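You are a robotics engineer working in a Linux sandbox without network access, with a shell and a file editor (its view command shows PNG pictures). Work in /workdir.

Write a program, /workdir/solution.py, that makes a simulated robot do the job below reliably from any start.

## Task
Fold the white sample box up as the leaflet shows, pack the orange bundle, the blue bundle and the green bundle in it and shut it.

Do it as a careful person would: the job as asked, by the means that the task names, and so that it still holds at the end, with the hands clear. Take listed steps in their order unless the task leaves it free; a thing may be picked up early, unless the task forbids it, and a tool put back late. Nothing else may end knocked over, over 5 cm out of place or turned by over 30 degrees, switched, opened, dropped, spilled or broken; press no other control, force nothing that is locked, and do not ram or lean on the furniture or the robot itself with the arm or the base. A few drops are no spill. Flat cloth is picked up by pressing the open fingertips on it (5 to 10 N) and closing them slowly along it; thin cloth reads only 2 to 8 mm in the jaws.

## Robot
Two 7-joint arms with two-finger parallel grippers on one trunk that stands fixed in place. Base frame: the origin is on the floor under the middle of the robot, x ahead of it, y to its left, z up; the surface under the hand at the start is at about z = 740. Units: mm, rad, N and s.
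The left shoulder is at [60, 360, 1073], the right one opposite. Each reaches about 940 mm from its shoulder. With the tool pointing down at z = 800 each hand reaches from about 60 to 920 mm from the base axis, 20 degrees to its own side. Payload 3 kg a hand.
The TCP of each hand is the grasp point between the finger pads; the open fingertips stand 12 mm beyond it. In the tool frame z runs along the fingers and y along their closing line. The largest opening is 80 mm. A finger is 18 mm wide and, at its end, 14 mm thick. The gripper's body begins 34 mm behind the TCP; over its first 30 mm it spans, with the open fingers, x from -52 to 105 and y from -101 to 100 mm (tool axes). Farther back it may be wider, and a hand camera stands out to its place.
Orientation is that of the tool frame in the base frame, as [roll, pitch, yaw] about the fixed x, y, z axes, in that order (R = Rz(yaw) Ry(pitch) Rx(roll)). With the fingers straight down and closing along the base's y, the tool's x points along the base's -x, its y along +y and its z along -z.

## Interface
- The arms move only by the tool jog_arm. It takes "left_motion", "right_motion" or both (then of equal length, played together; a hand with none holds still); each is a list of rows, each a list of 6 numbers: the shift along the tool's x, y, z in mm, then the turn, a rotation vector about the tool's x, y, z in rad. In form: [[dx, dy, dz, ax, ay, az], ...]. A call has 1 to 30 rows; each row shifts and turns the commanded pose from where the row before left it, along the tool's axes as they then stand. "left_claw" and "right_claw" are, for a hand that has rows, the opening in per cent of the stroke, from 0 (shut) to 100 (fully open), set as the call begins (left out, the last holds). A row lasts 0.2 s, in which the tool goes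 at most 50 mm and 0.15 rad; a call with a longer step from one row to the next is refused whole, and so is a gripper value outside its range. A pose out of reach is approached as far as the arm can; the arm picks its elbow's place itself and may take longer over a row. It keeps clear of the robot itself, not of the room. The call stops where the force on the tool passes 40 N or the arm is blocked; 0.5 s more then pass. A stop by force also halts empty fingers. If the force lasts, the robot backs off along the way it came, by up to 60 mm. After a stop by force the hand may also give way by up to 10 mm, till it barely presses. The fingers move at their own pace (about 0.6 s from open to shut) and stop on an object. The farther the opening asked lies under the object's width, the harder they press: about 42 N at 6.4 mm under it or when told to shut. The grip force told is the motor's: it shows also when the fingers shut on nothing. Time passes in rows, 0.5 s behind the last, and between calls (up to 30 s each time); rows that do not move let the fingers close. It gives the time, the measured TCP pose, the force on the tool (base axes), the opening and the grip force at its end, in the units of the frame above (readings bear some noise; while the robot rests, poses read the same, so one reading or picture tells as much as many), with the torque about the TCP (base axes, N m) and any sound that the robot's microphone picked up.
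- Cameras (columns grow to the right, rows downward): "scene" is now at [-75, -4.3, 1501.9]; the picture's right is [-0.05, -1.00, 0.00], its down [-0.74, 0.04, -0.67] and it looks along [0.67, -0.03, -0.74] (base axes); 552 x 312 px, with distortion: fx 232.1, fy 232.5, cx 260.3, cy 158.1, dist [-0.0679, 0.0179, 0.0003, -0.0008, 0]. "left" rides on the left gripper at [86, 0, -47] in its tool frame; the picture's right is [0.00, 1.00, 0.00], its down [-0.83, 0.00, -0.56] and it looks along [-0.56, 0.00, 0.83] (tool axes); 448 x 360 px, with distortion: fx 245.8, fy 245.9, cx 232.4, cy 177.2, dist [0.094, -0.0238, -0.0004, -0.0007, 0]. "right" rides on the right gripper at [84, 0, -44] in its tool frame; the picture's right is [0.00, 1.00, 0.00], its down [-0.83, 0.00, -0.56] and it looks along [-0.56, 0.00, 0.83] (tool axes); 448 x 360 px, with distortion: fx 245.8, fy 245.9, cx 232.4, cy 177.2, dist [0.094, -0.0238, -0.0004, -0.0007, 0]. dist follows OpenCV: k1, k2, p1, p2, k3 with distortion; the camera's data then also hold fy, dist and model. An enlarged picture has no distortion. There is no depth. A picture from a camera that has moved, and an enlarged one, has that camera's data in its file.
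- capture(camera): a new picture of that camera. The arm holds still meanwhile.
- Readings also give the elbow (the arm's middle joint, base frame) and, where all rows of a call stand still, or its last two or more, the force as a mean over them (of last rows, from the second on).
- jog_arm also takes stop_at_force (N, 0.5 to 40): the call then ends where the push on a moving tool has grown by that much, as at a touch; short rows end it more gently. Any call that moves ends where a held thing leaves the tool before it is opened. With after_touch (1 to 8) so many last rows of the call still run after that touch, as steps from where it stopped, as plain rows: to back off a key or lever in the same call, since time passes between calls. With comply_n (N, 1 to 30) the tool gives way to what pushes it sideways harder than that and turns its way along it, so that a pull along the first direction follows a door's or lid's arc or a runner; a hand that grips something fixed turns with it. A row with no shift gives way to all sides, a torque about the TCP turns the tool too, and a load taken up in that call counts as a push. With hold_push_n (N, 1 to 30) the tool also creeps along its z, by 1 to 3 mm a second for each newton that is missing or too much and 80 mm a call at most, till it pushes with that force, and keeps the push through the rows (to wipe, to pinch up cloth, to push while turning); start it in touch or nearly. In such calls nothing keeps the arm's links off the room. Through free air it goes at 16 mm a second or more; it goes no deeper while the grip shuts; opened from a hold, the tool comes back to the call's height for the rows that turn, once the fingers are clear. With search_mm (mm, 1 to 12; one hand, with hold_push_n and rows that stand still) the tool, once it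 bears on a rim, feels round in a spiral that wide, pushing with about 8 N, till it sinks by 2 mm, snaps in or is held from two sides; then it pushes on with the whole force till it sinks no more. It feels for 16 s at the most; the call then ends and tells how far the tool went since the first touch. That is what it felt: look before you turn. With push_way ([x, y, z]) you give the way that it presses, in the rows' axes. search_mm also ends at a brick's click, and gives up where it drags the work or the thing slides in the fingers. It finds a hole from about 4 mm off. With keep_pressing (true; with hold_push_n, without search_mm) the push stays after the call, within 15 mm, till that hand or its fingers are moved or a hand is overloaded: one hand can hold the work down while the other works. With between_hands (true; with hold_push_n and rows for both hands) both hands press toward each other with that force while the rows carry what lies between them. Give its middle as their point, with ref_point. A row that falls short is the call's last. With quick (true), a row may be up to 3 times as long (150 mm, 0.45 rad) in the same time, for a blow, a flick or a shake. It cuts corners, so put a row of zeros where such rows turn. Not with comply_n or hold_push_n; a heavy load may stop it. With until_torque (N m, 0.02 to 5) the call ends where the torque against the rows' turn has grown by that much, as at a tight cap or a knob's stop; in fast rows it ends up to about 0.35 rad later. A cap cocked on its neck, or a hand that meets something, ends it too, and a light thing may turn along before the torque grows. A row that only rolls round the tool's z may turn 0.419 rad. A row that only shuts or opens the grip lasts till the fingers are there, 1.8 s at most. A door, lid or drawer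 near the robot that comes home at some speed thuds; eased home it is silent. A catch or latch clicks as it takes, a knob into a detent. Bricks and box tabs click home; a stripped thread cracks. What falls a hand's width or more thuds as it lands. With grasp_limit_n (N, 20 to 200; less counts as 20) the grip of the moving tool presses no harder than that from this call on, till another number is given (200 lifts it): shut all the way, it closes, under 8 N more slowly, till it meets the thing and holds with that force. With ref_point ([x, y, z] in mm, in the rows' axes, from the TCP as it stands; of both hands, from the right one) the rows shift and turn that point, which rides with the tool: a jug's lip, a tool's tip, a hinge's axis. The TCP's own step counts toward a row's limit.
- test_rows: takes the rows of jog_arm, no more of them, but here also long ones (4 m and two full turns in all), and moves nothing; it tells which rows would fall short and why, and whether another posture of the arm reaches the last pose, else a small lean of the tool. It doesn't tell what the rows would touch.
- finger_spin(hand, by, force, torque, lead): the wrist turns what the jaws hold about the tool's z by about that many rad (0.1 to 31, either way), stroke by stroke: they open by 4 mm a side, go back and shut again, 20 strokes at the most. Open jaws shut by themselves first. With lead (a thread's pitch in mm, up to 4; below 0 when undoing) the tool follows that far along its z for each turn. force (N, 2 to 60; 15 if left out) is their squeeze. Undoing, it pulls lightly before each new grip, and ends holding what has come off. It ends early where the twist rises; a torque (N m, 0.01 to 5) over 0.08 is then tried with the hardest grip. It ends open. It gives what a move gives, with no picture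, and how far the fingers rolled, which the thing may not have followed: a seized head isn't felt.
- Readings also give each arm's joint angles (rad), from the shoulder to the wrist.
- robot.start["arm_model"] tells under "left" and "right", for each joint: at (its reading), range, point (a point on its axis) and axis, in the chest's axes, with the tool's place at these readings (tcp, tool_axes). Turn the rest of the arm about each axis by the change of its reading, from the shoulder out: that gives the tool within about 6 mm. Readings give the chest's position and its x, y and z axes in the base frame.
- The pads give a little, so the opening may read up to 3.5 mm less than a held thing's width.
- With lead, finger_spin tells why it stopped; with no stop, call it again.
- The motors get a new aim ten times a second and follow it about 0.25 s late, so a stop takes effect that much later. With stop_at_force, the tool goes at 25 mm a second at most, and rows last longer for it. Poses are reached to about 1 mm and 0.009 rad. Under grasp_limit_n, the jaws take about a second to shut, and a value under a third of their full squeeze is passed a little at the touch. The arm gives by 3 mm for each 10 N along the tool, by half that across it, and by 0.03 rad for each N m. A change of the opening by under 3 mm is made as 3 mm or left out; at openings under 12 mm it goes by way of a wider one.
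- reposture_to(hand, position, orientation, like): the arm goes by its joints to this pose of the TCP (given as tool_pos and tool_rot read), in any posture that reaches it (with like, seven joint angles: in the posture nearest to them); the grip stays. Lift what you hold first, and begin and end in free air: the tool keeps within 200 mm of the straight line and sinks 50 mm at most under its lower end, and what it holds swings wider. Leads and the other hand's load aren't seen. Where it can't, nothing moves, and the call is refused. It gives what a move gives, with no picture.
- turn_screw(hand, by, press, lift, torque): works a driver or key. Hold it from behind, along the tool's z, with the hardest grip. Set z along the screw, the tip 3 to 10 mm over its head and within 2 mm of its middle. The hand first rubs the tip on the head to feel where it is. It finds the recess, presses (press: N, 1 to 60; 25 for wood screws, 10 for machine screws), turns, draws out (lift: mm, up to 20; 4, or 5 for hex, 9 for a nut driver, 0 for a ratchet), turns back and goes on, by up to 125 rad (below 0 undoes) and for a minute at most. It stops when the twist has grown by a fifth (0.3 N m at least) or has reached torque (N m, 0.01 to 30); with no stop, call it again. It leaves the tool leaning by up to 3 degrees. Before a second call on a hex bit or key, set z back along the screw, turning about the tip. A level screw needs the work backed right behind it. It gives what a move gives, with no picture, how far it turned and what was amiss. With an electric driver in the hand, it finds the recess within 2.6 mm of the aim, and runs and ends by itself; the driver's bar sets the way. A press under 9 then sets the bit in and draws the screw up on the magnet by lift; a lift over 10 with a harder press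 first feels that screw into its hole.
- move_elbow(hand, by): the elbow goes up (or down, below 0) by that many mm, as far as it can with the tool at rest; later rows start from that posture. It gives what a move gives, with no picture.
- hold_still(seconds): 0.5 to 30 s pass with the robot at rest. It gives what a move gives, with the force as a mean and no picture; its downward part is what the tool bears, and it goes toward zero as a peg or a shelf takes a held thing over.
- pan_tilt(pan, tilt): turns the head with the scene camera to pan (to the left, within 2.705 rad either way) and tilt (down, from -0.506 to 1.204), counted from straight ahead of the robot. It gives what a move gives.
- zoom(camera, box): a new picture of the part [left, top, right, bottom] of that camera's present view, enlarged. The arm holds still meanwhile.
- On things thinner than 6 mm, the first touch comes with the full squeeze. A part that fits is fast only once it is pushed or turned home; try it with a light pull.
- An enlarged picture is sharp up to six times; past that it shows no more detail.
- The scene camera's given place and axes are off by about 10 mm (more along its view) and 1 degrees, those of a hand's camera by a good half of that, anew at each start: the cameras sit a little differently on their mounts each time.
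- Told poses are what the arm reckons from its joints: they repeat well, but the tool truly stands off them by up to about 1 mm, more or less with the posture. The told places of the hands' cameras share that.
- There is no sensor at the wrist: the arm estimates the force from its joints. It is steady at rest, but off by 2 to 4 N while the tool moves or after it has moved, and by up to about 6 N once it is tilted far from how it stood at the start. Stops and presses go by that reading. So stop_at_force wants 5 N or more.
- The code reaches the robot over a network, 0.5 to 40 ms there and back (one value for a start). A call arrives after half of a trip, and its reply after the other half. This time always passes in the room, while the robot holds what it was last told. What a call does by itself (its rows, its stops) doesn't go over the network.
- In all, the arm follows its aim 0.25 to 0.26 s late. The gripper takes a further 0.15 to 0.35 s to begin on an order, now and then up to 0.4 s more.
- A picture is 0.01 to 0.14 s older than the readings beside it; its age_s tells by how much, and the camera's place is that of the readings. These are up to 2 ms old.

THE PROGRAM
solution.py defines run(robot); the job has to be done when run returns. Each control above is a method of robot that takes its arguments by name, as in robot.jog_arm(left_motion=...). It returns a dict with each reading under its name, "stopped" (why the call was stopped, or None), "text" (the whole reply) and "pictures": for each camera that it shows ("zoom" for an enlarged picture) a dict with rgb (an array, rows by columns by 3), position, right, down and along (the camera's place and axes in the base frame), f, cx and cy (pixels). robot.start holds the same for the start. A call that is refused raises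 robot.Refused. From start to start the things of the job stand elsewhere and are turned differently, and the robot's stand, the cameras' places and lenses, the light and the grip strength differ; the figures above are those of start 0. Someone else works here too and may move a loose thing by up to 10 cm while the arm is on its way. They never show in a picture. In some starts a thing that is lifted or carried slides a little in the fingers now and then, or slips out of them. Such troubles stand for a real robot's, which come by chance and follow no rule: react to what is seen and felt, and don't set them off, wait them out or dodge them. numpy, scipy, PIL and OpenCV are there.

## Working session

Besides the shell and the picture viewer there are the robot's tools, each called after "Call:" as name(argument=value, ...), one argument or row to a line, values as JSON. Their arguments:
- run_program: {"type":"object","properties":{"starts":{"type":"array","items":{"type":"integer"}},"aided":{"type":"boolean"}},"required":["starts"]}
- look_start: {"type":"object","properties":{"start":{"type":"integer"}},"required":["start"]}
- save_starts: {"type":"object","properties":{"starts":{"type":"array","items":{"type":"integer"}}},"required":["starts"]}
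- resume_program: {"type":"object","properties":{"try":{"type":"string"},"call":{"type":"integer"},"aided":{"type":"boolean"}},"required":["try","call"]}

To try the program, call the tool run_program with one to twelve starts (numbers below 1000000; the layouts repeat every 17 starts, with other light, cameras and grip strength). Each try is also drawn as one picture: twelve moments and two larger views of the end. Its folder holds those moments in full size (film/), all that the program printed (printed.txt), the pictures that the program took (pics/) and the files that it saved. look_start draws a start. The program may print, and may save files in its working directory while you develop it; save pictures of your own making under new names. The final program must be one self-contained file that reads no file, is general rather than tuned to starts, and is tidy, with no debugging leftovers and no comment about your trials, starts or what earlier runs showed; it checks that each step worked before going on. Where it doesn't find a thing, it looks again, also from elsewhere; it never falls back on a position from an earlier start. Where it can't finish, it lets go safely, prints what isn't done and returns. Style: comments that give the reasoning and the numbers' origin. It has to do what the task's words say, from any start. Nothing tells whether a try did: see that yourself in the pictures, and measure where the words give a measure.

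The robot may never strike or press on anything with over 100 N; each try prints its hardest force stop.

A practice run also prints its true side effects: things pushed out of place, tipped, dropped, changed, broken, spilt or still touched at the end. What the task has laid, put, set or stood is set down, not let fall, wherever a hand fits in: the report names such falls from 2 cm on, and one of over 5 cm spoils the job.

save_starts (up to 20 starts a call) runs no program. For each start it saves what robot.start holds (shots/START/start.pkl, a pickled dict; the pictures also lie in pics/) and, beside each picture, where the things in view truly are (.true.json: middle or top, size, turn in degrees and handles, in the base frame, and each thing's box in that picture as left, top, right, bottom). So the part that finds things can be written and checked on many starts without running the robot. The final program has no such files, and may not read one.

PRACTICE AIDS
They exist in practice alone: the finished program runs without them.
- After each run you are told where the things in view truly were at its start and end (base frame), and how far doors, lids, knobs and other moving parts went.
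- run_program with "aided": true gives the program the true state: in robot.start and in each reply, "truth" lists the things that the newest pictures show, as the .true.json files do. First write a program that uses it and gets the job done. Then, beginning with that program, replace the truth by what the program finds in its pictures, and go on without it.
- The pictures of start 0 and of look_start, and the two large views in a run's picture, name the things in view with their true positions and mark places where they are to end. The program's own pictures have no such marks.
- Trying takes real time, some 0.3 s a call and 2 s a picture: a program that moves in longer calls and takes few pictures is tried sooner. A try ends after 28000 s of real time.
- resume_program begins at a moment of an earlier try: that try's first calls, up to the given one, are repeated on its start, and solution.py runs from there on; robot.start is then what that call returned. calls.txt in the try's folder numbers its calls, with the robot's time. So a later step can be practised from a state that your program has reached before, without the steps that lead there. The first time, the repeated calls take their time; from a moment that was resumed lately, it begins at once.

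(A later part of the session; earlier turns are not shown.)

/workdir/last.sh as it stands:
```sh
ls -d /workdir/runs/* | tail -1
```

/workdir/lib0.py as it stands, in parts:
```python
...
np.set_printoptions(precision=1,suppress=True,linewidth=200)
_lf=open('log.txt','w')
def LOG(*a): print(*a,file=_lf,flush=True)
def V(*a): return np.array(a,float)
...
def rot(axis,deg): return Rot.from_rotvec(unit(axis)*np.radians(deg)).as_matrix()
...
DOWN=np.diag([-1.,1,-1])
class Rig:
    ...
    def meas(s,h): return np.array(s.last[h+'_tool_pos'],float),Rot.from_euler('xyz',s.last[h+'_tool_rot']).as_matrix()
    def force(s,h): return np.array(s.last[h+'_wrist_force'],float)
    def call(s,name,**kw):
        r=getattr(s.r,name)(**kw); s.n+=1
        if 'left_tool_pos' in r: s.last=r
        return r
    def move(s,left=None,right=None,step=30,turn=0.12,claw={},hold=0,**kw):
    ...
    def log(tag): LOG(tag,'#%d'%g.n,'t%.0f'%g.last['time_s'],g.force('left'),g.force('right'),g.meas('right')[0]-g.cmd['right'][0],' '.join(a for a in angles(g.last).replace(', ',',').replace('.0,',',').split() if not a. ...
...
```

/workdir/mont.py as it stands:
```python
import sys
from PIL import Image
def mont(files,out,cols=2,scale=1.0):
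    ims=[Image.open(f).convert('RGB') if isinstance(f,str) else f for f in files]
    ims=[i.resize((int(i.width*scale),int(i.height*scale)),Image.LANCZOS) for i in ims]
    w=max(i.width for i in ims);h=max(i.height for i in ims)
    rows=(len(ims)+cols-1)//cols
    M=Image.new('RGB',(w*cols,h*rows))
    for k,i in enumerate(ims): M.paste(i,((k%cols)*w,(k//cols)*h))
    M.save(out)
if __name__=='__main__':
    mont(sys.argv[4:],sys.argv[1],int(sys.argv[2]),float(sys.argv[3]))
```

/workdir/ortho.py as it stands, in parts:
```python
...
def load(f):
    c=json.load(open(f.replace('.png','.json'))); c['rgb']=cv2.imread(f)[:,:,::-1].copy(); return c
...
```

```bash
cd /workdir; d=$(./last.sh); cat $d/log.txt; cp $(ls $d/pics/*zoom.png | tail -1) v/a.png
```

```text
press #3 t123 [-0.9  0.5  1.5] [-4.9 -2.9 14.4] [ 0.1  0.5 -2.4] LS=77.8 RB=-0.1 RF=-0.1 RS=79.6 box=([574,-52,741.0],-90,0)
STOP stopped in row 7 (right hand): the force on the tool passed its limit at 45 N (the readings are from after the
90 #5 t126 [-1.9  0.9  0.5] [-2.   0.6 -0.2] [ 2.6 -1.2 -2.4] LF=7.5 LS=84.8 RB=-0.1 RF=-0.1 RS=79.1 WT=1.0 box=([593,-81,741.0],-87,0)
165 #6 t128 [-1.4 -0.9  2.4] [-1.9  0.4 -0.6] [ 2.7 -2.1 -2.4] LF=6.6 LS=77.8 RB=-0.1 RF=-0.1 RS=79.0 WT=1.0 box=([608,-99,742.0],-88,0)
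off #8 t135 [-1.8  0.4 -0.6] [-2.1  0.6 -1.4] [ 2.9 -2.2 -2.3] LF=6.6 LS=77.8 RB=-0.1 RF=-0.1 RS=79.0 WT=1.0 box=([607,-100,742.0],-87,0)
90 #10 t139 [-0.5  1.4  1.4] [-2.5  0.4 -1.4] [ 2.8 -2.3 -2.4] LB=1.7 LF=6.6 LS=82.2 RF=-0.1 RS=79.0 WT=1.0 box=([607,-103,741.0],-87,0)
165 #11 t141 [-2.4 -0.4  1. ] [-3.   0.5 -1.7] [ 2.8 -2.1 -2.3] LB=1.4 LF=6.6 LS=77.8 RB=-0.1 RF=-0.1 RS=79.0 WT=1.0 box=([605,-106,742.0],-87,0)
off #13 t148 [-2.1 -0.6 -0.3] [-2.7  0.3 -1.2] [ 2.8 -2.3 -2.4] LB=1.4 LF=6.5 LS=77.8 RB=-0.1 RF=-0.1 RS=79.0 WT=1.0 box=([607,-108,742.0],-87,0)
press #17 t154 [-3.7  4.2 14. ] [0.5 0.3 0.1] [ 0.5 -1.2 -0.2] LB=1.4 LF=6.5 LS=77.8 RF=-0.1 RS=79.0 WT=1.0 box=([607,-108,741.0],-87,0)
90 #19 t157 [-4.6  4.6 16.1] [ 0.3  2.7 -0.1] [-0.2 -0.8 -0. ] LB=1.4 LF=6.5 LS=77.8 RF=-0.1 RS=79.0 WT=1.0 box=([607,-108,741.0],-87,0)
165 #20 t158 [-4.7  4.6 15.9] [-1.   1.6 -0.7] [-0.  -1.5 -0.2] LB=1.4 LF=6.5 LS=77.8 RB=-0.1 RF=-0.1 RS=79.0 WT=1.0 box=([607,-108,741.0],-87,0)
off #22 t166 [-3.7  5.  15.4] [-0.9  1.2 -0.9] [-0.6 -0.9 -0.8] LB=1.4 LF=6.5 LS=77.8 RF=-0.1 RS=79.0 WT=1.0 box=([607,-108,741.0],-87,0)
90 #24 t170 [-2.5  1.6 12.8] [-0.2  1.  -0.5] [ 0.3 -1.2 -0. ] LB=1.4 LF=6.5 LS=77.8 RB=-0.1 RF=-0.1 RS=79.0 WT=1.0 box=([608,-108,741.0],-87,0)
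165 #25 t171 [-4.   2.8 15.7] [-1.4  1.8  0.9] [ 0.1 -0.8  0.1] LB=1.4 LF=6.5 LS=77.8 RB=-0.1 RF=-0.1 RS=79.0 WT=1.0 box=([608,-108,741.0],-87,0)
off #27 t179 [-3.2  2.1 15. ] [-1.3  1.8 -0.9] [-0.2 -1.5  0. ] LB=1.4 LF=6.5 LS=77.8 RB=-0.1 RF=-0.1 RS=79.0 WT=1.0 box=([608,-108,741.0],-87,0)
end #30 t182 [-0.8 -0.2  0.8] [-0.5  0.4  0.5] [ 0.3 -1.3 -0.6] LB=1.4 LF=6.5 LS=77.8 RB=-0.1 RF=-0.1 RS=79.0 box=([608,-108,742.0],-87,0)
```

View /workdir/v/a.png

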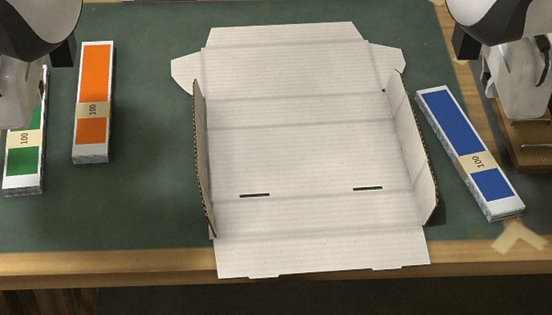

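```bash
cd /workdir; d=$(./last.sh); ls $d/film; python3 -c "
from PIL import Image
print(Image.open('$d/film/'+sorted(__import__('os').listdir('$d/film'))[0]).size)"; python3 mont.py v/a.png 2 1.3 $(ls $d/film/*.png | sed -n '1p;3p;8p;9p')
```

```text
00_0s.png
01_11s.png
02_17s.png
03_52s.png
04_92s.png
05_99s.png
06_113s.png
07_121s.png
08_135s.png
09_155s.png
10_164s.png
11_182s.png
(640, 400)
```

View /workdir/v/a.png

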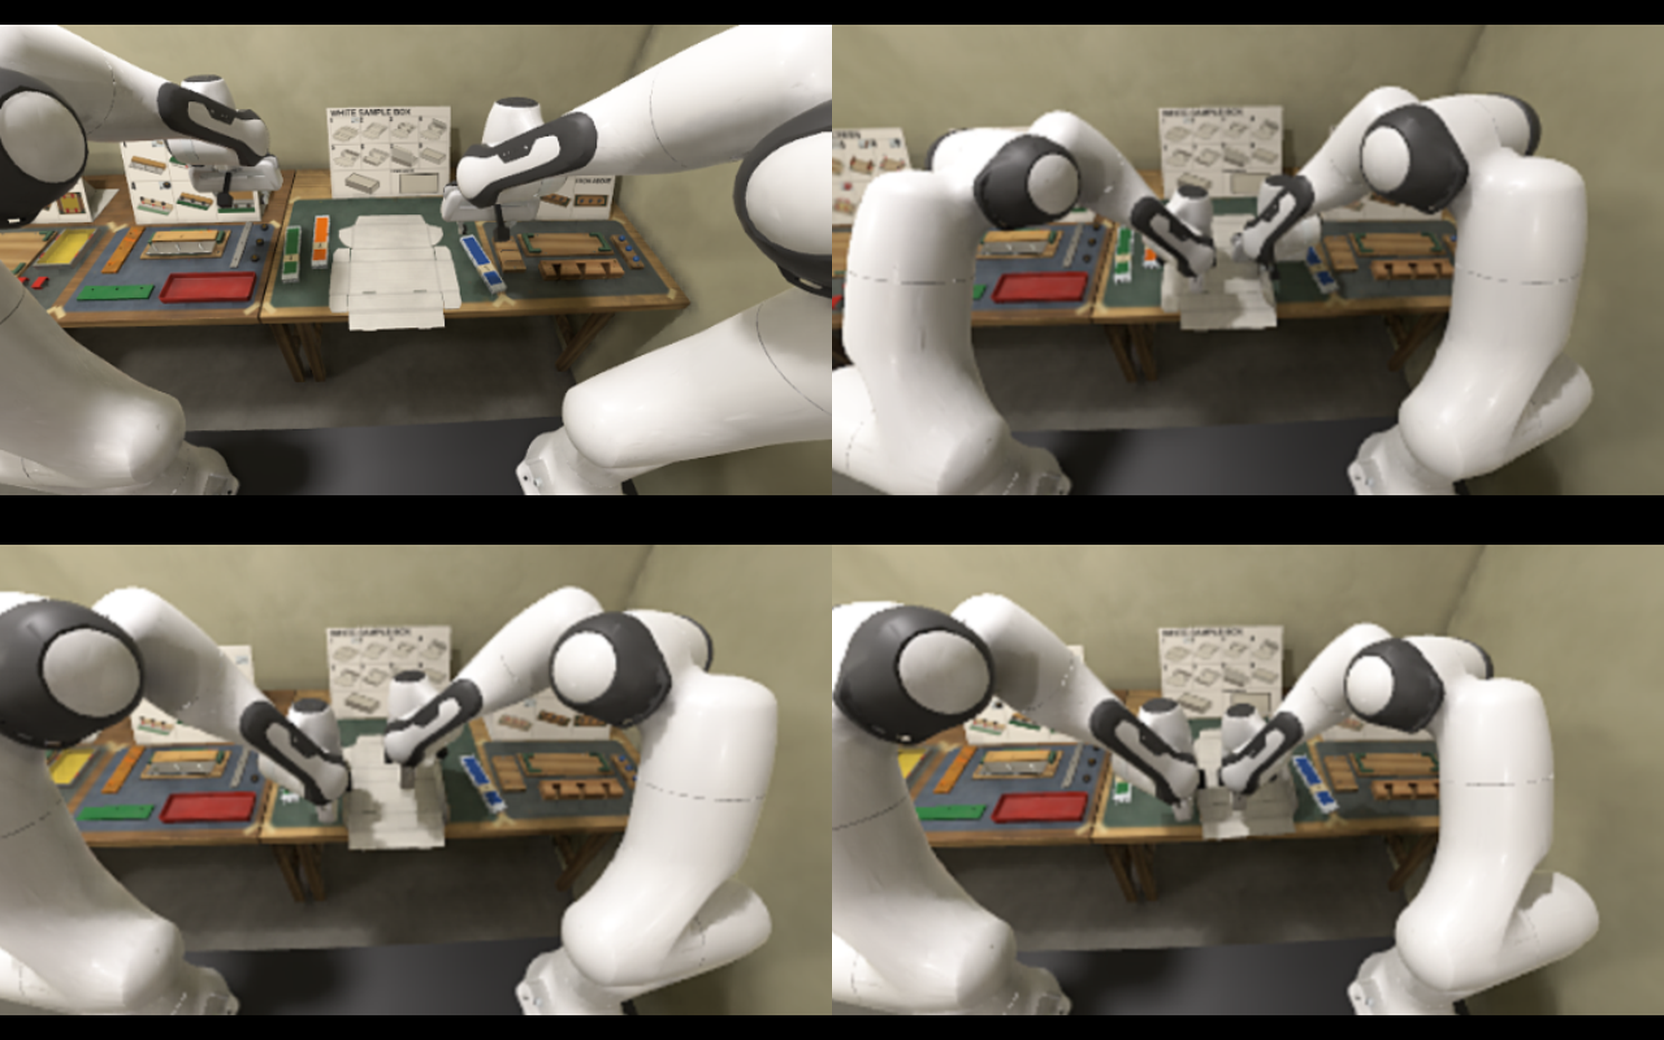

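```bash
cd /workdir; cat > exp.py <<'E'
import pickle
def run(robot):
    g=Rig(robot); D=[]
    def rec(tag):
        r=g.last; D.append({k:v for k,v in r.items() if k not in('pictures','truth')})
        LOG(tag,*[np.round(r[k],2).tolist() for k in('left_joint angles','right_joint angles','left_elbow','right_elbow')],g.meas('left')[0],g.meas('right')[0],g.force('left'))
    g.move(left=(V(570,100,860),RU[1]),right=(V(570,-200,860),RU[-1]),step=50,turn=.15); rec('a')
    r=robot.test_rows(left_motion=[[-20.,0,0,0,0,0]]*14); LOG(r['text'][:600])
    for k in range(9):
        r=g.move(left=(V(570,40-k*12,860),RU[1]),step=6,stop_at_force=8); LOG(k,g.meas('left')[0],g.force('left'),g.force('right'),r['stopped'],r['text'][:60].split('time_s')[0])
        if r['stopped']: break
    rec('near'); g.call('zoom',camera='scene',box=[180,90,360,220])
    g.move(left=(V(570,100,860),RU[1])); rec('b')
    r=g.call('move_elbow',hand='left',by=-80); rec('elbowL'); LOG(r['text'][:200])
    r=g.call('move_elbow',hand='right',by=-80); rec('elbowR')
    g.call('capture',camera='scene')
    for k in range(2):
        g.move(left=(V(500,160,900),RU[1]),right=(V(650,-200,860),DOWN)); rec('c')
        g.move(left=(V(570,100,860),RU[1]),right=(V(570,-200,860),RU[-1])); rec('d')
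    pickle.dump(D,open('d.pkl','wb'))
E
cat lib0.py exp.py > solution.py
```

```text
(no output)
```

Call:
run_program(
  starts=[0],
)

```text
start 0: the program ran to its end; ended at 33 s after 20 calls; force stops 0; side effects: none; picture: runs/012_start0/film.png
truly, at the start (base frame, mm): white sample box middle [571.0, -52.0, 741.0], turned -90.0 degrees; orange bundle middle [721.0, 168.0, 748.0], turned 3.0 degrees; white sample box inside top [573.0, -52.0, 743.0], turned -90.0 degrees; blue bundle middle [612.0, -315.0, 748.0], turned 14.0 degrees; green bundle middle [671.0, 251.0, 748.0], turned 5.0 degrees; black thumb nut middle [650.0, 358.0, 747.0], turned -90.0 degrees; white sample box right front ear middle [484.0, -205.0, 741.0], turned to -0.0 degrees (shut 90.0, open 0.0); black thumb nut middle [720.0, 358.0, 747.0], turned -90.0 degrees; white sample box right side middle [571.0, -205.0, 741.0], turned to 0.0 degrees (shut 90.0, open 0.0); clamp bar middle [720.0, 415.0, 744.0], turned 0.0 degrees; scrap tray middle [540.0, 460.0, 752.0], turned -90.0 degrees; black thumb nut middle [790.0, 358.0, 747.0], turned -90.0 degrees; wire staple middle [600.0, -405.0, 757.0], turned -90.0 degrees; white sample box right back ear middle [659.0, -205.0, 741.0], turned to 0.0 degrees (shut 90.0, open 0.0); white sample box front wall middle [483.0, -52.0, 741.0], turned to -0.0 degrees (shut 90.0, open 0.0); wire staple middle [645.0, -405.0, 757.0], turned -90.0 degrees
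truly, at the end (base frame, mm): white sample box middle [571.0, -52.0, 741.0], turned -90.0 degrees; orange bundle middle [721.0, 168.0, 748.0], turned 3.0 degrees; white sample box inside top [573.0, -52.0, 743.0], turned -90.0 degrees; blue bundle middle [612.0, -315.0, 748.0], turned 14.0 degrees; green bundle middle [671.0, 251.0, 748.0], turned 5.0 degrees; white sample box right side middle [571.0, -205.0, 741.0], turned to 0.0 degrees (shut 90.0, open 0.0); white sample box left side middle [571.0, 101.0, 741.0], turned to 0.0 degrees (shut 90.0, open 0.0); white sample box right front ear middle [484.0, -205.0, 741.0], turned to -0.0 degrees (shut 90.0, open 0.0); white sample box left front ear middle [483.0, 101.0, 741.0], turned to -0.0 degrees (shut 90.0, open 0.0); white sample box left back ear middle [658.0, 101.0, 741.0], turned to 0.0 degrees (shut 90.0, open 0.0); white sample box right back ear middle [659.0, -205.0, 741.0], turned to 0.0 degrees (shut 90.0, open 0.0); white sample box front wall middle [483.0, -52.0, 741.0], turned to -0.0 degrees (shut 90.0, open 0.0); white sample box back wall middle [659.0, -52.0, 741.0], turned to -0.0 degrees (shut 90.0, open 0.0); white sample box left lid wing middle [745.0, 90.0, 741.0], turned to 0.0 degrees (shut 90.0, open 0.0); white sample box right lid wing middle [746.0, -193.0, 741.0], turned to 0.0 degrees (shut 90.0, open 0.0); white sample box wall top middle [453.0, -52.0, 741.0], turned to -0.0 degrees (shut 90.0, open 0.0)
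truly, parts that move: white sample box right front ear turns from 90 (shut) to 0 (open) degrees: -0 at the start, -0 to -0 on the way, -0 at the end; white sample box right side turns from 90 (shut) to 0 (open) degrees: 0 at the start, 0 to 0 on the way, 0 at the end; white sample box right back ear turns from 90 (shut) to 0 (open) degrees: 0 at the start, 0 to 0 on the way, 0 at the end; white sample box front wall turns from 90 (shut) to 0 (open) degrees: -0 at the start, -0 to -0 on the way, -0 at the end; white sample box left side turns from 90 (shut) to 0 (open) degrees: 0 at the start, 0 to 0 on the way, 0 at the end; white sample box left front ear turns from 90 (shut) to 0 (open) degrees: -0 at the start, -0 to -0 on the way, -0 at the end; white sample box left back ear turns from 90 (shut) to 0 (open) degrees: 0 at the start, 0 to 0 on the way, 0 at the end; white sample box back wall turns from 90 (shut) to 0 (open) degrees: -0 at the start, -0 to -0 on the way, -0 at the end
```

```bash
cd /workdir; d=$(./last.sh); cat $d/log.txt; python3 mont.py v/a.png 2 1.3 $(ls $d/pics/*.png | grep -v 000_)
```

```text
a [0.2, 0.4, 0.27, 2.14, -0.19, 0.62, -0.97] [0.13, 0.31, 0.16, 2.28, -0.09, 0.56, -1.21] [248.8, 298.9, 1332.1] [231.9, -323.1, 1347.8] [569.5  99.5 860.5] [ 570.4 -199.6  858.9] [-1.  -0.1  1.2]
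left hand would fall short: row 11, 12, 13, 14 (row 11: the arm would meet the other arm; short by 19.0 mm and 0.0 rad; no clear posture reaches the last pose from here)
0 [570.1  40.3 860.2] [-1.9 -0.3  2.3] [-0.7  0.2  0.4] None 
1 [570.1  28.  860.2] [-2.5  0.2  0.1] [-0.8  0.1  0.4] None 
2 [570.2  16.2 860.1] [-1.8  0.4  2. ] [-0.8  0.1  0.5] None 
3 [570.    4.5 860.1] [-1.5  1.8  2. ] [-0.7  0.1  0.5] None 
4 [570.2  -8.  860.2] [-1.5  0.6  1. ] [-0.7  0.1  0.4] None 
5 [569.8 -20.  859.6] [-1.2  1.6  0.3] [-0.8  0.1  0.4] None 
6 [570.5 -31.9 860. ] [-1.1  1.3  0.3] [-0.6  0.1  0.4] None 
7 [569.7 -43.9 860.1] [-1.9  0.6  1.6] [-0.7  0.2  0.4] None 
8 [570.4 -55.7 860.2] [-1.9  0.4  2.1] [-0.7  0.1  0.4] None 
near [0.42, 0.62, 0.29, 1.78, -0.24, 0.78, -0.74] [0.13, 0.31, 0.16, 2.28, -0.09, 0.56, -1.21] [275.9, 236.9, 1284.8] [231.0, -322.9, 1349.1] [570.4 -55.7 860.2] [ 570.4 -199.8  858.9] [-1.9  0.4  2.1]
b [0.18, 0.4, 0.28, 2.14, -0.19, 0.62, -0.97] [0.13, 0.31, 0.16, 2.28, -0.09, 0.56, -1.21] [249.0, 300.8, 1332.1] [231.0, -322.9, 1349.1] [569.9 100.3 860.9] [ 570.2 -199.9  859. ] [-1.4  0.   1.3]
elbowL [-0.62, 0.87, 1.16, 2.06, -1.03, 0.96, -0.45] [0.13, 0.31, 0.16, 2.28, -0.09, 0.56, -1.21] [317.1, 452.1, 1252.0] [231.0, -322.9, 1349.1] [570.  100.3 860.1] [ 570.4 -199.7  859. ] [-1.7  0.5  2.1]
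time_s: 17.5
left_tool_pos: [570.0, 100.3, 860.1]
left_tool_rot: [3.138, -0.002, 1.574]
left_wrist_force: [-1.7, 0.5, 2.1]
left_torque: [0.08, -0.04, 0.05]
left_opening: 80.0
left_finger_force: 0.0
le
elbowR [-0.62, 0.87, 1.16, 2.06, -1.03, 0.96, -0.46] [-0.88, 0.79, 1.19, 2.2, -1.02, 0.89, -0.61] [316.8, 450.8, 1252.0] [276.2, -501.0, 1273.0] [570.2 100.2 860. ] [ 570.4 -200.4  859.5] [-2.1  1.1  1.8]
c [-1.02, 0.7, 1.43, 2.38, -0.95, 0.91, -0.49] [-0.57, 0.73, 0.89, 1.94, -0.76, 0.84, 0.74] [241.0, 498.0, 1307.0] [305.2, -440.0, 1273.9] [499.4 160.5 901.1] [ 650.6 -200.3  858.9] [-1.7 -1.1  1.1]
d [-0.61, 0.86, 1.15, 2.06, -1.01, 0.95, -0.46] [-0.87, 0.79, 1.19, 2.2, -1.01, 0.89, -0.61] [316.0, 449.1, 1254.9] [276.9, -498.9, 1274.2] [570.   99.9 859.8] [ 570.8 -199.9  859.7] [-1.8  0.6  2. ]
c [-1.02, 0.7, 1.43, 2.38, -0.95, 0.9, -0.49] [-0.58, 0.74, 0.9, 1.94, -0.77, 0.86, 0.74] [241.0, 497.9, 1306.9] [305.0, -442.0, 1273.2] [499.6 160.8 900.4] [ 649.7 -200.   859.6] [-1.2 -0.9  0.9]
d [-0.61, 0.85, 1.14, 2.06, -1.0, 0.94, -0.47] [-0.88, 0.79, 1.19, 2.2, -1.01, 0.89, -0.6] [316.1, 446.9, 1255.8] [276.0, -500.1, 1274.1] [570.1  99.7 859.5] [ 570.1 -200.1  859.4] [-2.4  0.7  2.6]
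```

View /workdir/v/a.png

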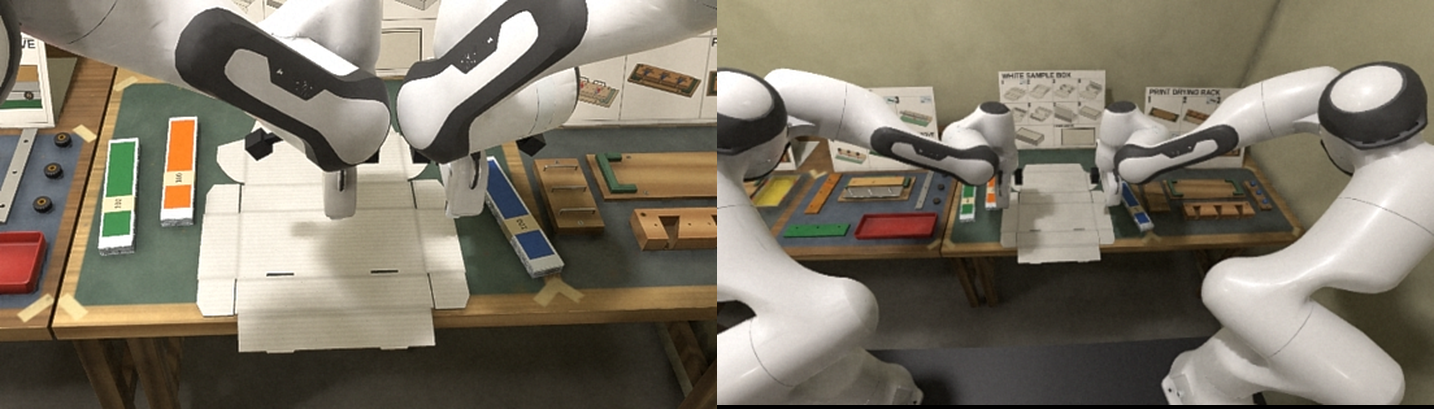

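```bash
cd /workdir
cat > fake.py <<'E'
"""offline kinematic stand-in: reach, joint limits, arm-arm clearance"""
import numpy as np, pickle
from scipy.spatial.transform import Rotation as Rot
AM=pickle.load(open('/workdir/shots/0/start.pkl','rb'))['arm_model']
def rv(a,t):
    K=np.array([[0,-a[2],a[1]],[a[2],0,-a[0]],[-a[1],a[0],0]]); return np.eye(3)+np.sin(t)*K+(1-np.cos(t))*K@K
def fk(h,q):
    m=AM[h]; R=np.eye(3); p=np.array([0,0,1073.]); P=[];A=[]
    for i in range(7):
        a=np.array(m['axis'][i]); a/=np.linalg.norm(a); pt=np.array(m['point'][i]); P.append(R@pt+p); A.append(R@a)
        Ri=rv(a,q[i]-m['at'][i]); p=p+R@(pt-Ri@pt); R=R@Ri
    return R@np.array(m['tcp'])+p,R@Rot.from_matrix(np.array(m['tool_axes']).T).as_matrix(),np.array(P),np.array(A)
def jac(p,P,A): return np.vstack([np.cross(A,p-P).T/300,A.T])
def ik(h,q,p,R,n=12):
    lim=np.array(AM[h]['range']); q=q.copy()
    for _ in range(n):
        p0,R0,P,A=fk(h,q); e=np.r_[(p-p0)/300,Rot.from_matrix(R@R0.T).as_rotvec()]
        if np.abs(e).max()<3e-4: break
        J=jac(p0,P,A); W=np.ones(7)
        for k in range(2):
            Jw=J*W; dq=W*(Jw.T@np.linalg.solve(Jw@Jw.T+1e-3*np.eye(6),e))
            bad=((q+dq<lim[:,0])|(q+dq>lim[:,1]))
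            if not bad.any(): break
            W[bad]=0
        q=np.clip(q+np.clip(dq,-.3,.3),lim[:,0],lim[:,1])
    p0,R0,_,_=fk(h,q); return q,np.linalg.norm(p-p0)+300*Rot.from_matrix(R@R0.T).magnitude()
def spheres(h,q,op=80):
    p,R,P,A=fk(h,q); w=P[5]; b=A[5]*(-1 if h=='left' else 1); f=-A[4] if (P[3]-w)@A[4]<0 else A[4]
    C=[];N=[]
    def cap(name,a,c,r,r2=None):
        n=max(1,int(np.linalg.norm(c-a)/(r*.6)))
        for t in np.linspace(0,1,n+1): C.append(np.r_[a+(c-a)*t,r+((r2 or r)-r)*t]); N.append(name)
    T=lambda *v:p+R@np.array(v,float)
    cap('bulge',w,w+82*b,50,44); cap('bulge',w+85*b,w+70*b+150*f,38); cap('fore',w+190*f+15*b,w+380*f,58)
    cap('l6',w,T(0,0,-207),48); cap('l6',T(0,0,-140),T(0,0,-248),46)
    cap('nub',T(0,-80,-125),T(0,80,-125),28)
    for z in(-52,-72,-92): cap('body',T(0,-83,z),T(0,83,z),21)
    cap('black',T(-40,-6,-57),T(-40,-6,-74),14); cap('black',T(-40,6,-57),T(-40,6,-74),14)
    cap('cam',T(94,0,-60),T(94,0,-62),19); cap('bar',T(30,0,-95),T(85,0,-68),7)
    for s in(-1,1): cap('finger',T(0,s*(op/2+6.5),4),T(0,s*(op/2+6.5),-4),8); cap('finger',T(0,s*(op/2+9),-10),T(0,s*(op/2+16),-28),9)
    return np.array(C),N
class Fake:
    class Refused(Exception): pass
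    def __init__(s,start,box=None):
        s.q={h:np.array(start[h+'_joint angles'],float) for h in('left','right')}; s.op={'left':80,'right':80}; s.t=0
        s.cmd={h:fk(h,s.q[h])[:2] for h in s.q}; s.box=box; s.reset(); s.start=s.reply(); s.obst=None
    def reset(s): s.clr=(1e9,''); s.short={'left':0,'right':0}; s.low=(1e9,''); s.q4=9; s.lim=(9,''); s.xmax=0; s.bx=(1e9,'')
    def report(s):
        r='arms %3.0f %s | short %.0f %.0f | low %.0f %s | q4min %.2f | lim %.2f %s | xmax %.0f | box %.0f %s'%(*s.clr,s.short['left'],s.short['right'],*s.low,s.q4,*s.lim,s.xmax,*(s.bx if s.bx[0]<1e8 else (0,'-'))); s.reset(); return r
    def reply(s):
        r={'stopped':None,'text':'','time_s':s.t,'pictures':{}}
        for h in s.q:
            p,R,P,A=fk(h,s.q[h]); r.update({h+'_tool_pos':p,h+'_tool_rot':Rot.from_matrix(R).as_euler('xyz'),h+'_wrist_force':np.zeros(3),h+'_opening':s.op[h],h+'_joint angles':s.q[h],h+'_elbow':P[3],h+'_finger_force':0})
        if s.box is not None: r['truth']=[{'name':'white sample box','centre':[s.box[0],s.box[1],741.5],'yaw':s.box[2]-90,'tilt':0}]
        return r
    def check(s):
        (a,na),(b,nb)=[spheres(h,s.q[h],s.op[h]) for h in('left','right')]
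        d=np.linalg.norm(a[:,None,:3]-b[None,:,:3],axis=2)-a[:,None,3]-b[None,:,3]; i,j=np.unravel_index(d.argmin(),d.shape)
        s.clr=min(s.clr,(d[i,j],na[i]+'/'+nb[j]))
        for c,n,h in((a,na,'left'),(b,nb,'right')):
            z=c[:,2]-c[:,3]-740+1e3*(np.array(n)=='finger'); s.low=min(s.low,(z.min(),h[0]+n[z.argmin()])); s.q4=min(s.q4,s.q[h][3])
            lim=np.array(AM[h]['range']); m=np.minimum(s.q[h]-lim[:,0],lim[:,1]-s.q[h]); s.lim=min(s.lim,(m.min(),h[0]+str(m.argmin()+1))); s.xmax=max(s.xmax,(c[:,0]+c[:,3]).max())
            if s.obst is not None:
                pts,names=s.obst; d=np.linalg.norm(c[:,None,:3]-pts[None],axis=2)-c[:,3:]+1e3*(np.array(n)=='finger')[:,None]; i,j=np.unravel_index(d.argmin(),d.shape); s.bx=min(s.bx,(d[i,j],h[0]+n[i]+'/'+names[j]))
    def jog_arm(s,left_motion=None,right_motion=None,left_claw=None,right_claw=None,**kw):
        M={h:m for h,m in(('left',left_motion),('right',right_motion)) if m}
        for h,c in(('left',left_claw),('right',right_claw)):
            if c is not None: s.op[h]=c*.8
        n=len(next(iter(M.values())))
        for i in range(n):
            for h in M:
                p,R=s.cmd[h]; r=np.array(M[h][i]); s.cmd[h]=(p+R@r[:3],R@Rot.from_rotvec(r[3:]).as_matrix())
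                s.q[h],e=ik(h,s.q[h],*s.cmd[h]); s.short[h]=max(s.short[h],e)
            s.check()
        s.t+=.2*n+.5; return s.reply()
    def move_elbow(s,hand,by):
        z=fk(hand,s.q[hand])[2][3][2]+by; sg=1 if hand=='left' else -1
        for _ in range(200):
            p,R,P,A=fk(hand,s.q[hand])
            if (P[3][2]-z)*np.sign(by)>=0: break
            n=np.linalg.svd(jac(p,P,A))[2][-1]; n*=np.sign(n[2])*(-np.sign(by))
            s.q[hand],_=ik(hand,s.q[hand]+.02*n,*s.cmd[hand])
        s.t+=2; return s.reply()
    def hold_still(s,seconds): s.t+=seconds; return s.reply()
    def zoom(s,**k): return s.reply()
    def capture(s,**k): return s.reply()
E
cat > boxmodel.py <<'E'
# panel: parent, hinge point (flat u,v), hinge axis (u,v) such that + folds up, outline (flat u,v)
def _sym(p): return p+[(u,-v) for u,v in p[::-1]]
PANELS={'floor':(None,None,None,_sym([(-61.4,126.3),(61.4,126.3)])),
 'FW':('floor',(-61.4,0),(0,1),_sym([(-114.3,127.5),(-61.4,127.5)])),
 'WT':('FW',(-114.3,0),(0,1),_sym([(-121.3,123),(-114.3,123)])),
 'IW':('WT',(-121.3,0),(0,1),_sym([(-171.5,120.5),(-121.3,123)])),
 'BW':('floor',(61.4,0),(0,-1),_sym([(61.4,126.3),(114.5,126.3)])),
 'LID':('BW',(114.5,0),(0,-1),_sym([(114.5,122.3),(227.5,122.3)])),
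 'TK':('LID',(227.5,0),(0,-1),_sym([(227.5,117),(273,105.5)]))}
for _s,_n in((1,'L'),(-1,'R')):
    _m=lambda p:[(u,_s*v) for u,v in p]
    PANELS[_n+'S']=('floor',(0,_s*126.3),(_s,0),_m([(-58.5,126.3),(58.5,126.3),(58.5,179.5),(-58.5,179.5)]))
    PANELS[_n+'W']=('LID',(0,_s*122.3),(_s,0),_m([(121,122.3),(221,122.3),(208,157),(185,162),(160,160),(140,150),(126,138)]))
    for _e,_k in((-1,'F'),(1,'B')):
        PANELS[_n+_k]=(_n+'S',(_e*58.5,0),(0,-_e),_m([(_e*58.5,129),(_e*118,129),(_e*118,167),(_e*98,177),(_e*58.5,177)]))
def panel_frames(A):
    F={}
    for n,(par,pt,ax,_) in PANELS.items():
        if par is None: F[n]=(np.eye(3),V(0,0,1.5)); continue
        R,t=F[par]; r=rot(V(*ax,0),A.get(n,0)); p=V(*pt,0); F[n]=(R@r,t+R@(p-r@p))
    return F
def cloud(A,c,B,step=8):
    import cv2
    F=panel_frames(A); P=[];N=[]
    for n,(_,_,_,o) in PANELS.items():
        o=np.array(o,np.float32); pts=[a+(b-a)*t for a,b in zip(o,np.roll(o,1,0)) for t in np.linspace(0,1,int(np.linalg.norm(b-a)/step)+2)]
        pts+=[(u,v) for u in np.arange(o[:,0].min(),o[:,0].max(),20) for v in np.arange(o[:,1].min(),o[:,1].max(),20) if cv2.pointPolygonTest(o,(float(u),float(v)),False)>0]
        p=np.c_[np.array(pts),np.zeros(len(pts))]; P.append((p@F[n][0].T+F[n][1])@B.T+c); N+=[n]*len(p)
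    return np.vstack(P),N
E
python3 - <<'E'
import pickle,fake,numpy as np
exec(open('lib0.py').read().replace("'log.txt'","'/tmp/log.txt'"))
D=pickle.load(open('runs/012_start0/d.pkl','rb'))
for d in D[:6]:
    f=fake.Fake(d); f.check(); print(f.report(), f.reply()['left_tool_pos']-d['left_tool_pos'])
f=fake.Fake(pickle.load(open('shots/0/start.pkl','rb'))); g=Rig(f)
g.move(left=(V(570,100,860),RU[1]),right=(V(570,-200,860),RU[-1])); print(np.round(f.q['left'],2).tolist(),np.round(f.q['right'],2).tolist())
f.move_elbow('left',-80);f.move_elbow('right',-80);print(np.round(f.q['left'],2).tolist(),np.round(f.q['right'],2).tolist())
g.move(left=(V(500,160,900),RU[1]),right=(V(650,-200,860),DOWN));print(np.round(f.q['left'],2).tolist(),np.round(f.q['right'],2).tolist())
E
```

```text
arms 148 bulge/bulge | short 0 0 | low 150 rbody | q4min 2.14 | lim 0.76 r4 | xmax 679 | box 0 - [ 0.1 -0.5 -0.3]
arms  21 bulge/bulge | short 0 0 | low 150 rbody | q4min 1.78 | lim 0.76 r4 | xmax 678 | box 0 - [ 0.1 -1.   0.9]
arms 150 bulge/bulge | short 0 0 | low 150 rbody | q4min 2.14 | lim 0.76 r4 | xmax 679 | box 0 - [ 0.5 -0.1  0.5]
arms 185 l6/bulge | short 0 0 | low 150 rbody | q4min 2.06 | lim 0.76 r4 | xmax 678 | box 0 - [ 0.  -0.4 -0. ]
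arms 193 black/black | short 0 0 | low 150 rbody | q4min 2.06 | lim 0.84 r4 | xmax 678 | box 0 - [ 0.  -0.1  0.4]
arms 237 nub/nub | short 0 0 | low 150 rbody | q4min 1.94 | lim 0.65 l4 | xmax 705 | box 0 - [ 0.4  0.  -0. ]
[0.2, 0.4, 0.27, 2.14, -0.18, 0.62, -0.98] [0.15, 0.31, 0.15, 2.28, -0.09, 0.56, -1.21]
[-0.62, 0.87, 1.16, 2.06, -1.03, 0.96, -0.46] [-0.89, 0.82, 1.21, 2.2, -1.04, 0.92, -0.59]
[-1.02, 0.72, 1.43, 2.38, -0.96, 0.92, -0.48] [-0.6, 0.76, 0.93, 1.94, -0.8, 0.87, 0.76]
```

```bash
cd /workdir && ls && cat lib0.py
```

```text
boxmodel.py
exp.py
fake.py
last.sh
lib0.py
mont.py
ortho.py
pics
runs
shots
solution.py
start0
v
import time, json
import numpy as np
from scipy.spatial.transform import Rotation as Rot
np.set_printoptions(precision=1,suppress=True,linewidth=200)
_lf=open('log.txt','w')
def LOG(*a): print(*a,file=_lf,flush=True)
def V(*a): return np.array(a,float)
def unit(v): v=np.asarray(v,float); return v/np.linalg.norm(v)
def rot(axis,deg): return Rot.from_rotvec(unit(axis)*np.radians(deg)).as_matrix()
X,Y,Z=np.eye(3)
DOWN=np.diag([-1.,1,-1])
class Rig:
    def __init__(s,robot):
        s.r=robot; s.last=robot.start; s.cmd={}; s.n=0
        for h in('left','right'): s.cmd[h]=s.meas(h)
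    def meas(s,h): return np.array(s.last[h+'_tool_pos'],float),Rot.from_euler('xyz',s.last[h+'_tool_rot']).as_matrix()
    def force(s,h): return np.array(s.last[h+'_wrist_force'],float)
    def call(s,name,**kw):
        r=getattr(s.r,name)(**kw); s.n+=1
        if 'left_tool_pos' in r: s.last=r
        return r
    def move(s,left=None,right=None,step=30,turn=0.12,claw={},hold=0,**kw):
        paths={h:(p if isinstance(p,list) else [p]) for h,p in(('left',left),('right',right)) if p is not None}
        rows={h:[] for h in paths}; poses={h:[] for h in paths}
        cur={h:s.cmd[h] for h in paths}
        for k in range(max(map(len,paths.values()))):
            tg={h:paths[h][min(k,len(paths[h])-1)] for h in paths}
            tg={h:(np.array(t[0],float),cur[h][1] if t[1] is None else t[1]) for h,t in tg.items()}
            n=1
            for h in paths:
                n=max(n,int(np.ceil(np.linalg.norm(tg[h][0]-cur[h][0])/step)),int(np.ceil(Rot.from_matrix(cur[h][1].T@tg[h][1]).magnitude()/turn)))
            for h in paths:
                p0,R0=cur[h]; w=Rot.from_matrix(R0.T@tg[h][1]).as_rotvec(); p,R=p0,R0
                for i in range(1,n+1):
                    p1=p0+(tg[h][0]-p0)*i/n; R1=R0@Rot.from_rotvec(w*i/n).as_matrix()
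                    rows[h].append([*map(float,R.T@(p1-p)),*map(float,w/n)]); poses[h].append((p1,R1)); p,R=p1,R1
                cur[h]=tg[h]
        for h in paths:
            rows[h]+=[[0.]*6]*hold; poses[h]+=[cur[h]]*hold
        N=len(next(iter(rows.values())))
        for a in range(0,N,30):
            args={h+'_motion':rows[h][a:a+30] for h in paths}
            if a==0: args.update({h+'_claw':v for h,v in claw.items()})
            r=s.call('jog_arm',**args,**kw)
            if r['stopped']:
                LOG('STOP',r['stopped'][:110])
                for h in paths: s.cmd[h]=s.meas(h)
                return r
            for h in paths: s.cmd[h]=poses[h][min(a+29,N-1)]
        return r
    def show(s,tag=''):
        LOG(tag,'#%d t=%.1f'%(s.n,s.last['time_s']),*['| %s %s err %s F %s o %.1f'%(h[0],s.meas(h)[0],s.meas(h)[0]-s.cmd[h][0],s.force(h),s.last[h+'_opening']) for h in('left','right')])
SH={'right front ear':'RF','right back ear':'RB','left front ear':'LF','left back ear':'LB','right side':'RS','left side':'LS','front wall':'FW','wall top':'WT','inner wall':'IW','back wall':'BW','lid':'LID','lid flap':'TK','right lid wing':'RW','left lid wing':'LW'}
def angles(r):
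    out={}
    for t in r.get('truth') or []:
        n=t['name']
        if n=='white sample box': out['box']=(t['centre'],t['yaw'],t['tilt'])
        elif n[17:] in SH: out[SH[n[17:]]]=t['now']
    return ' '.join('%s=%s'%kv for kv in sorted(out.items()))
def boxframe(r):
    t=[t for t in r['truth'] if t['name']=='white sample box'][0]
    return V(t['centre'][0],t['centre'][1],740),rot(Z,t['yaw']+90)
def mklog(g):
    def log(tag): LOG(tag,'#%d'%g.n,'t%.0f'%g.last['time_s'],g.force('left'),g.force('right'),g.meas('right')[0]-g.cmd['right'][0],' '.join(a for a in angles(g.last).replace(', ',',').replace('.0,',',').split() if not a.endswith(('=0.0','=-0.0'))))
    return log
H={1:'left',-1:'right'}; RU={1:rot(Z,-90)@DOWN,-1:rot(Z,90)@DOWN}
sind=lambda a:np.sin(np.radians(a)); cosd=lambda a:np.cos(np.radians(a))
class Job:
    def __init__(s,robot):
        s.g=Rig(robot); s.log=mklog(s.g); s.frame()
    def frame(s,du=0,dv=0): s.c,s.B=boxframe(s.g.last)
    def P(s,u,v,z,R,pt=(0,0,12)): return (s.c+s.B@V(u,v,z)-(s.B@R)@V(*pt),s.B@R)
    def mv(s,k,path,claw=None,**kw): return s.g.move(**{H[k]:path},claw={} if claw is None else {H[k]:claw},**kw)
    def press(s,k,n=25): s.mv(k,s.g.cmd[H[k]],hold=3,hold_push_n=n,keep_pressing=True)
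    def up(s,k,d=40):
        h=H[k]; s.g.cmd[h]=s.g.meas(h); s.mv(k,(s.g.cmd[h][0]+V(0,0,d),None),hold=1); s.g.cmd[h]=s.g.meas(h)
    def wait(s,t): s.g.call('hold_still',seconds=t)
    def snap(s): s.g.call('zoom',camera='scene',box=[205,115,325,205])
```

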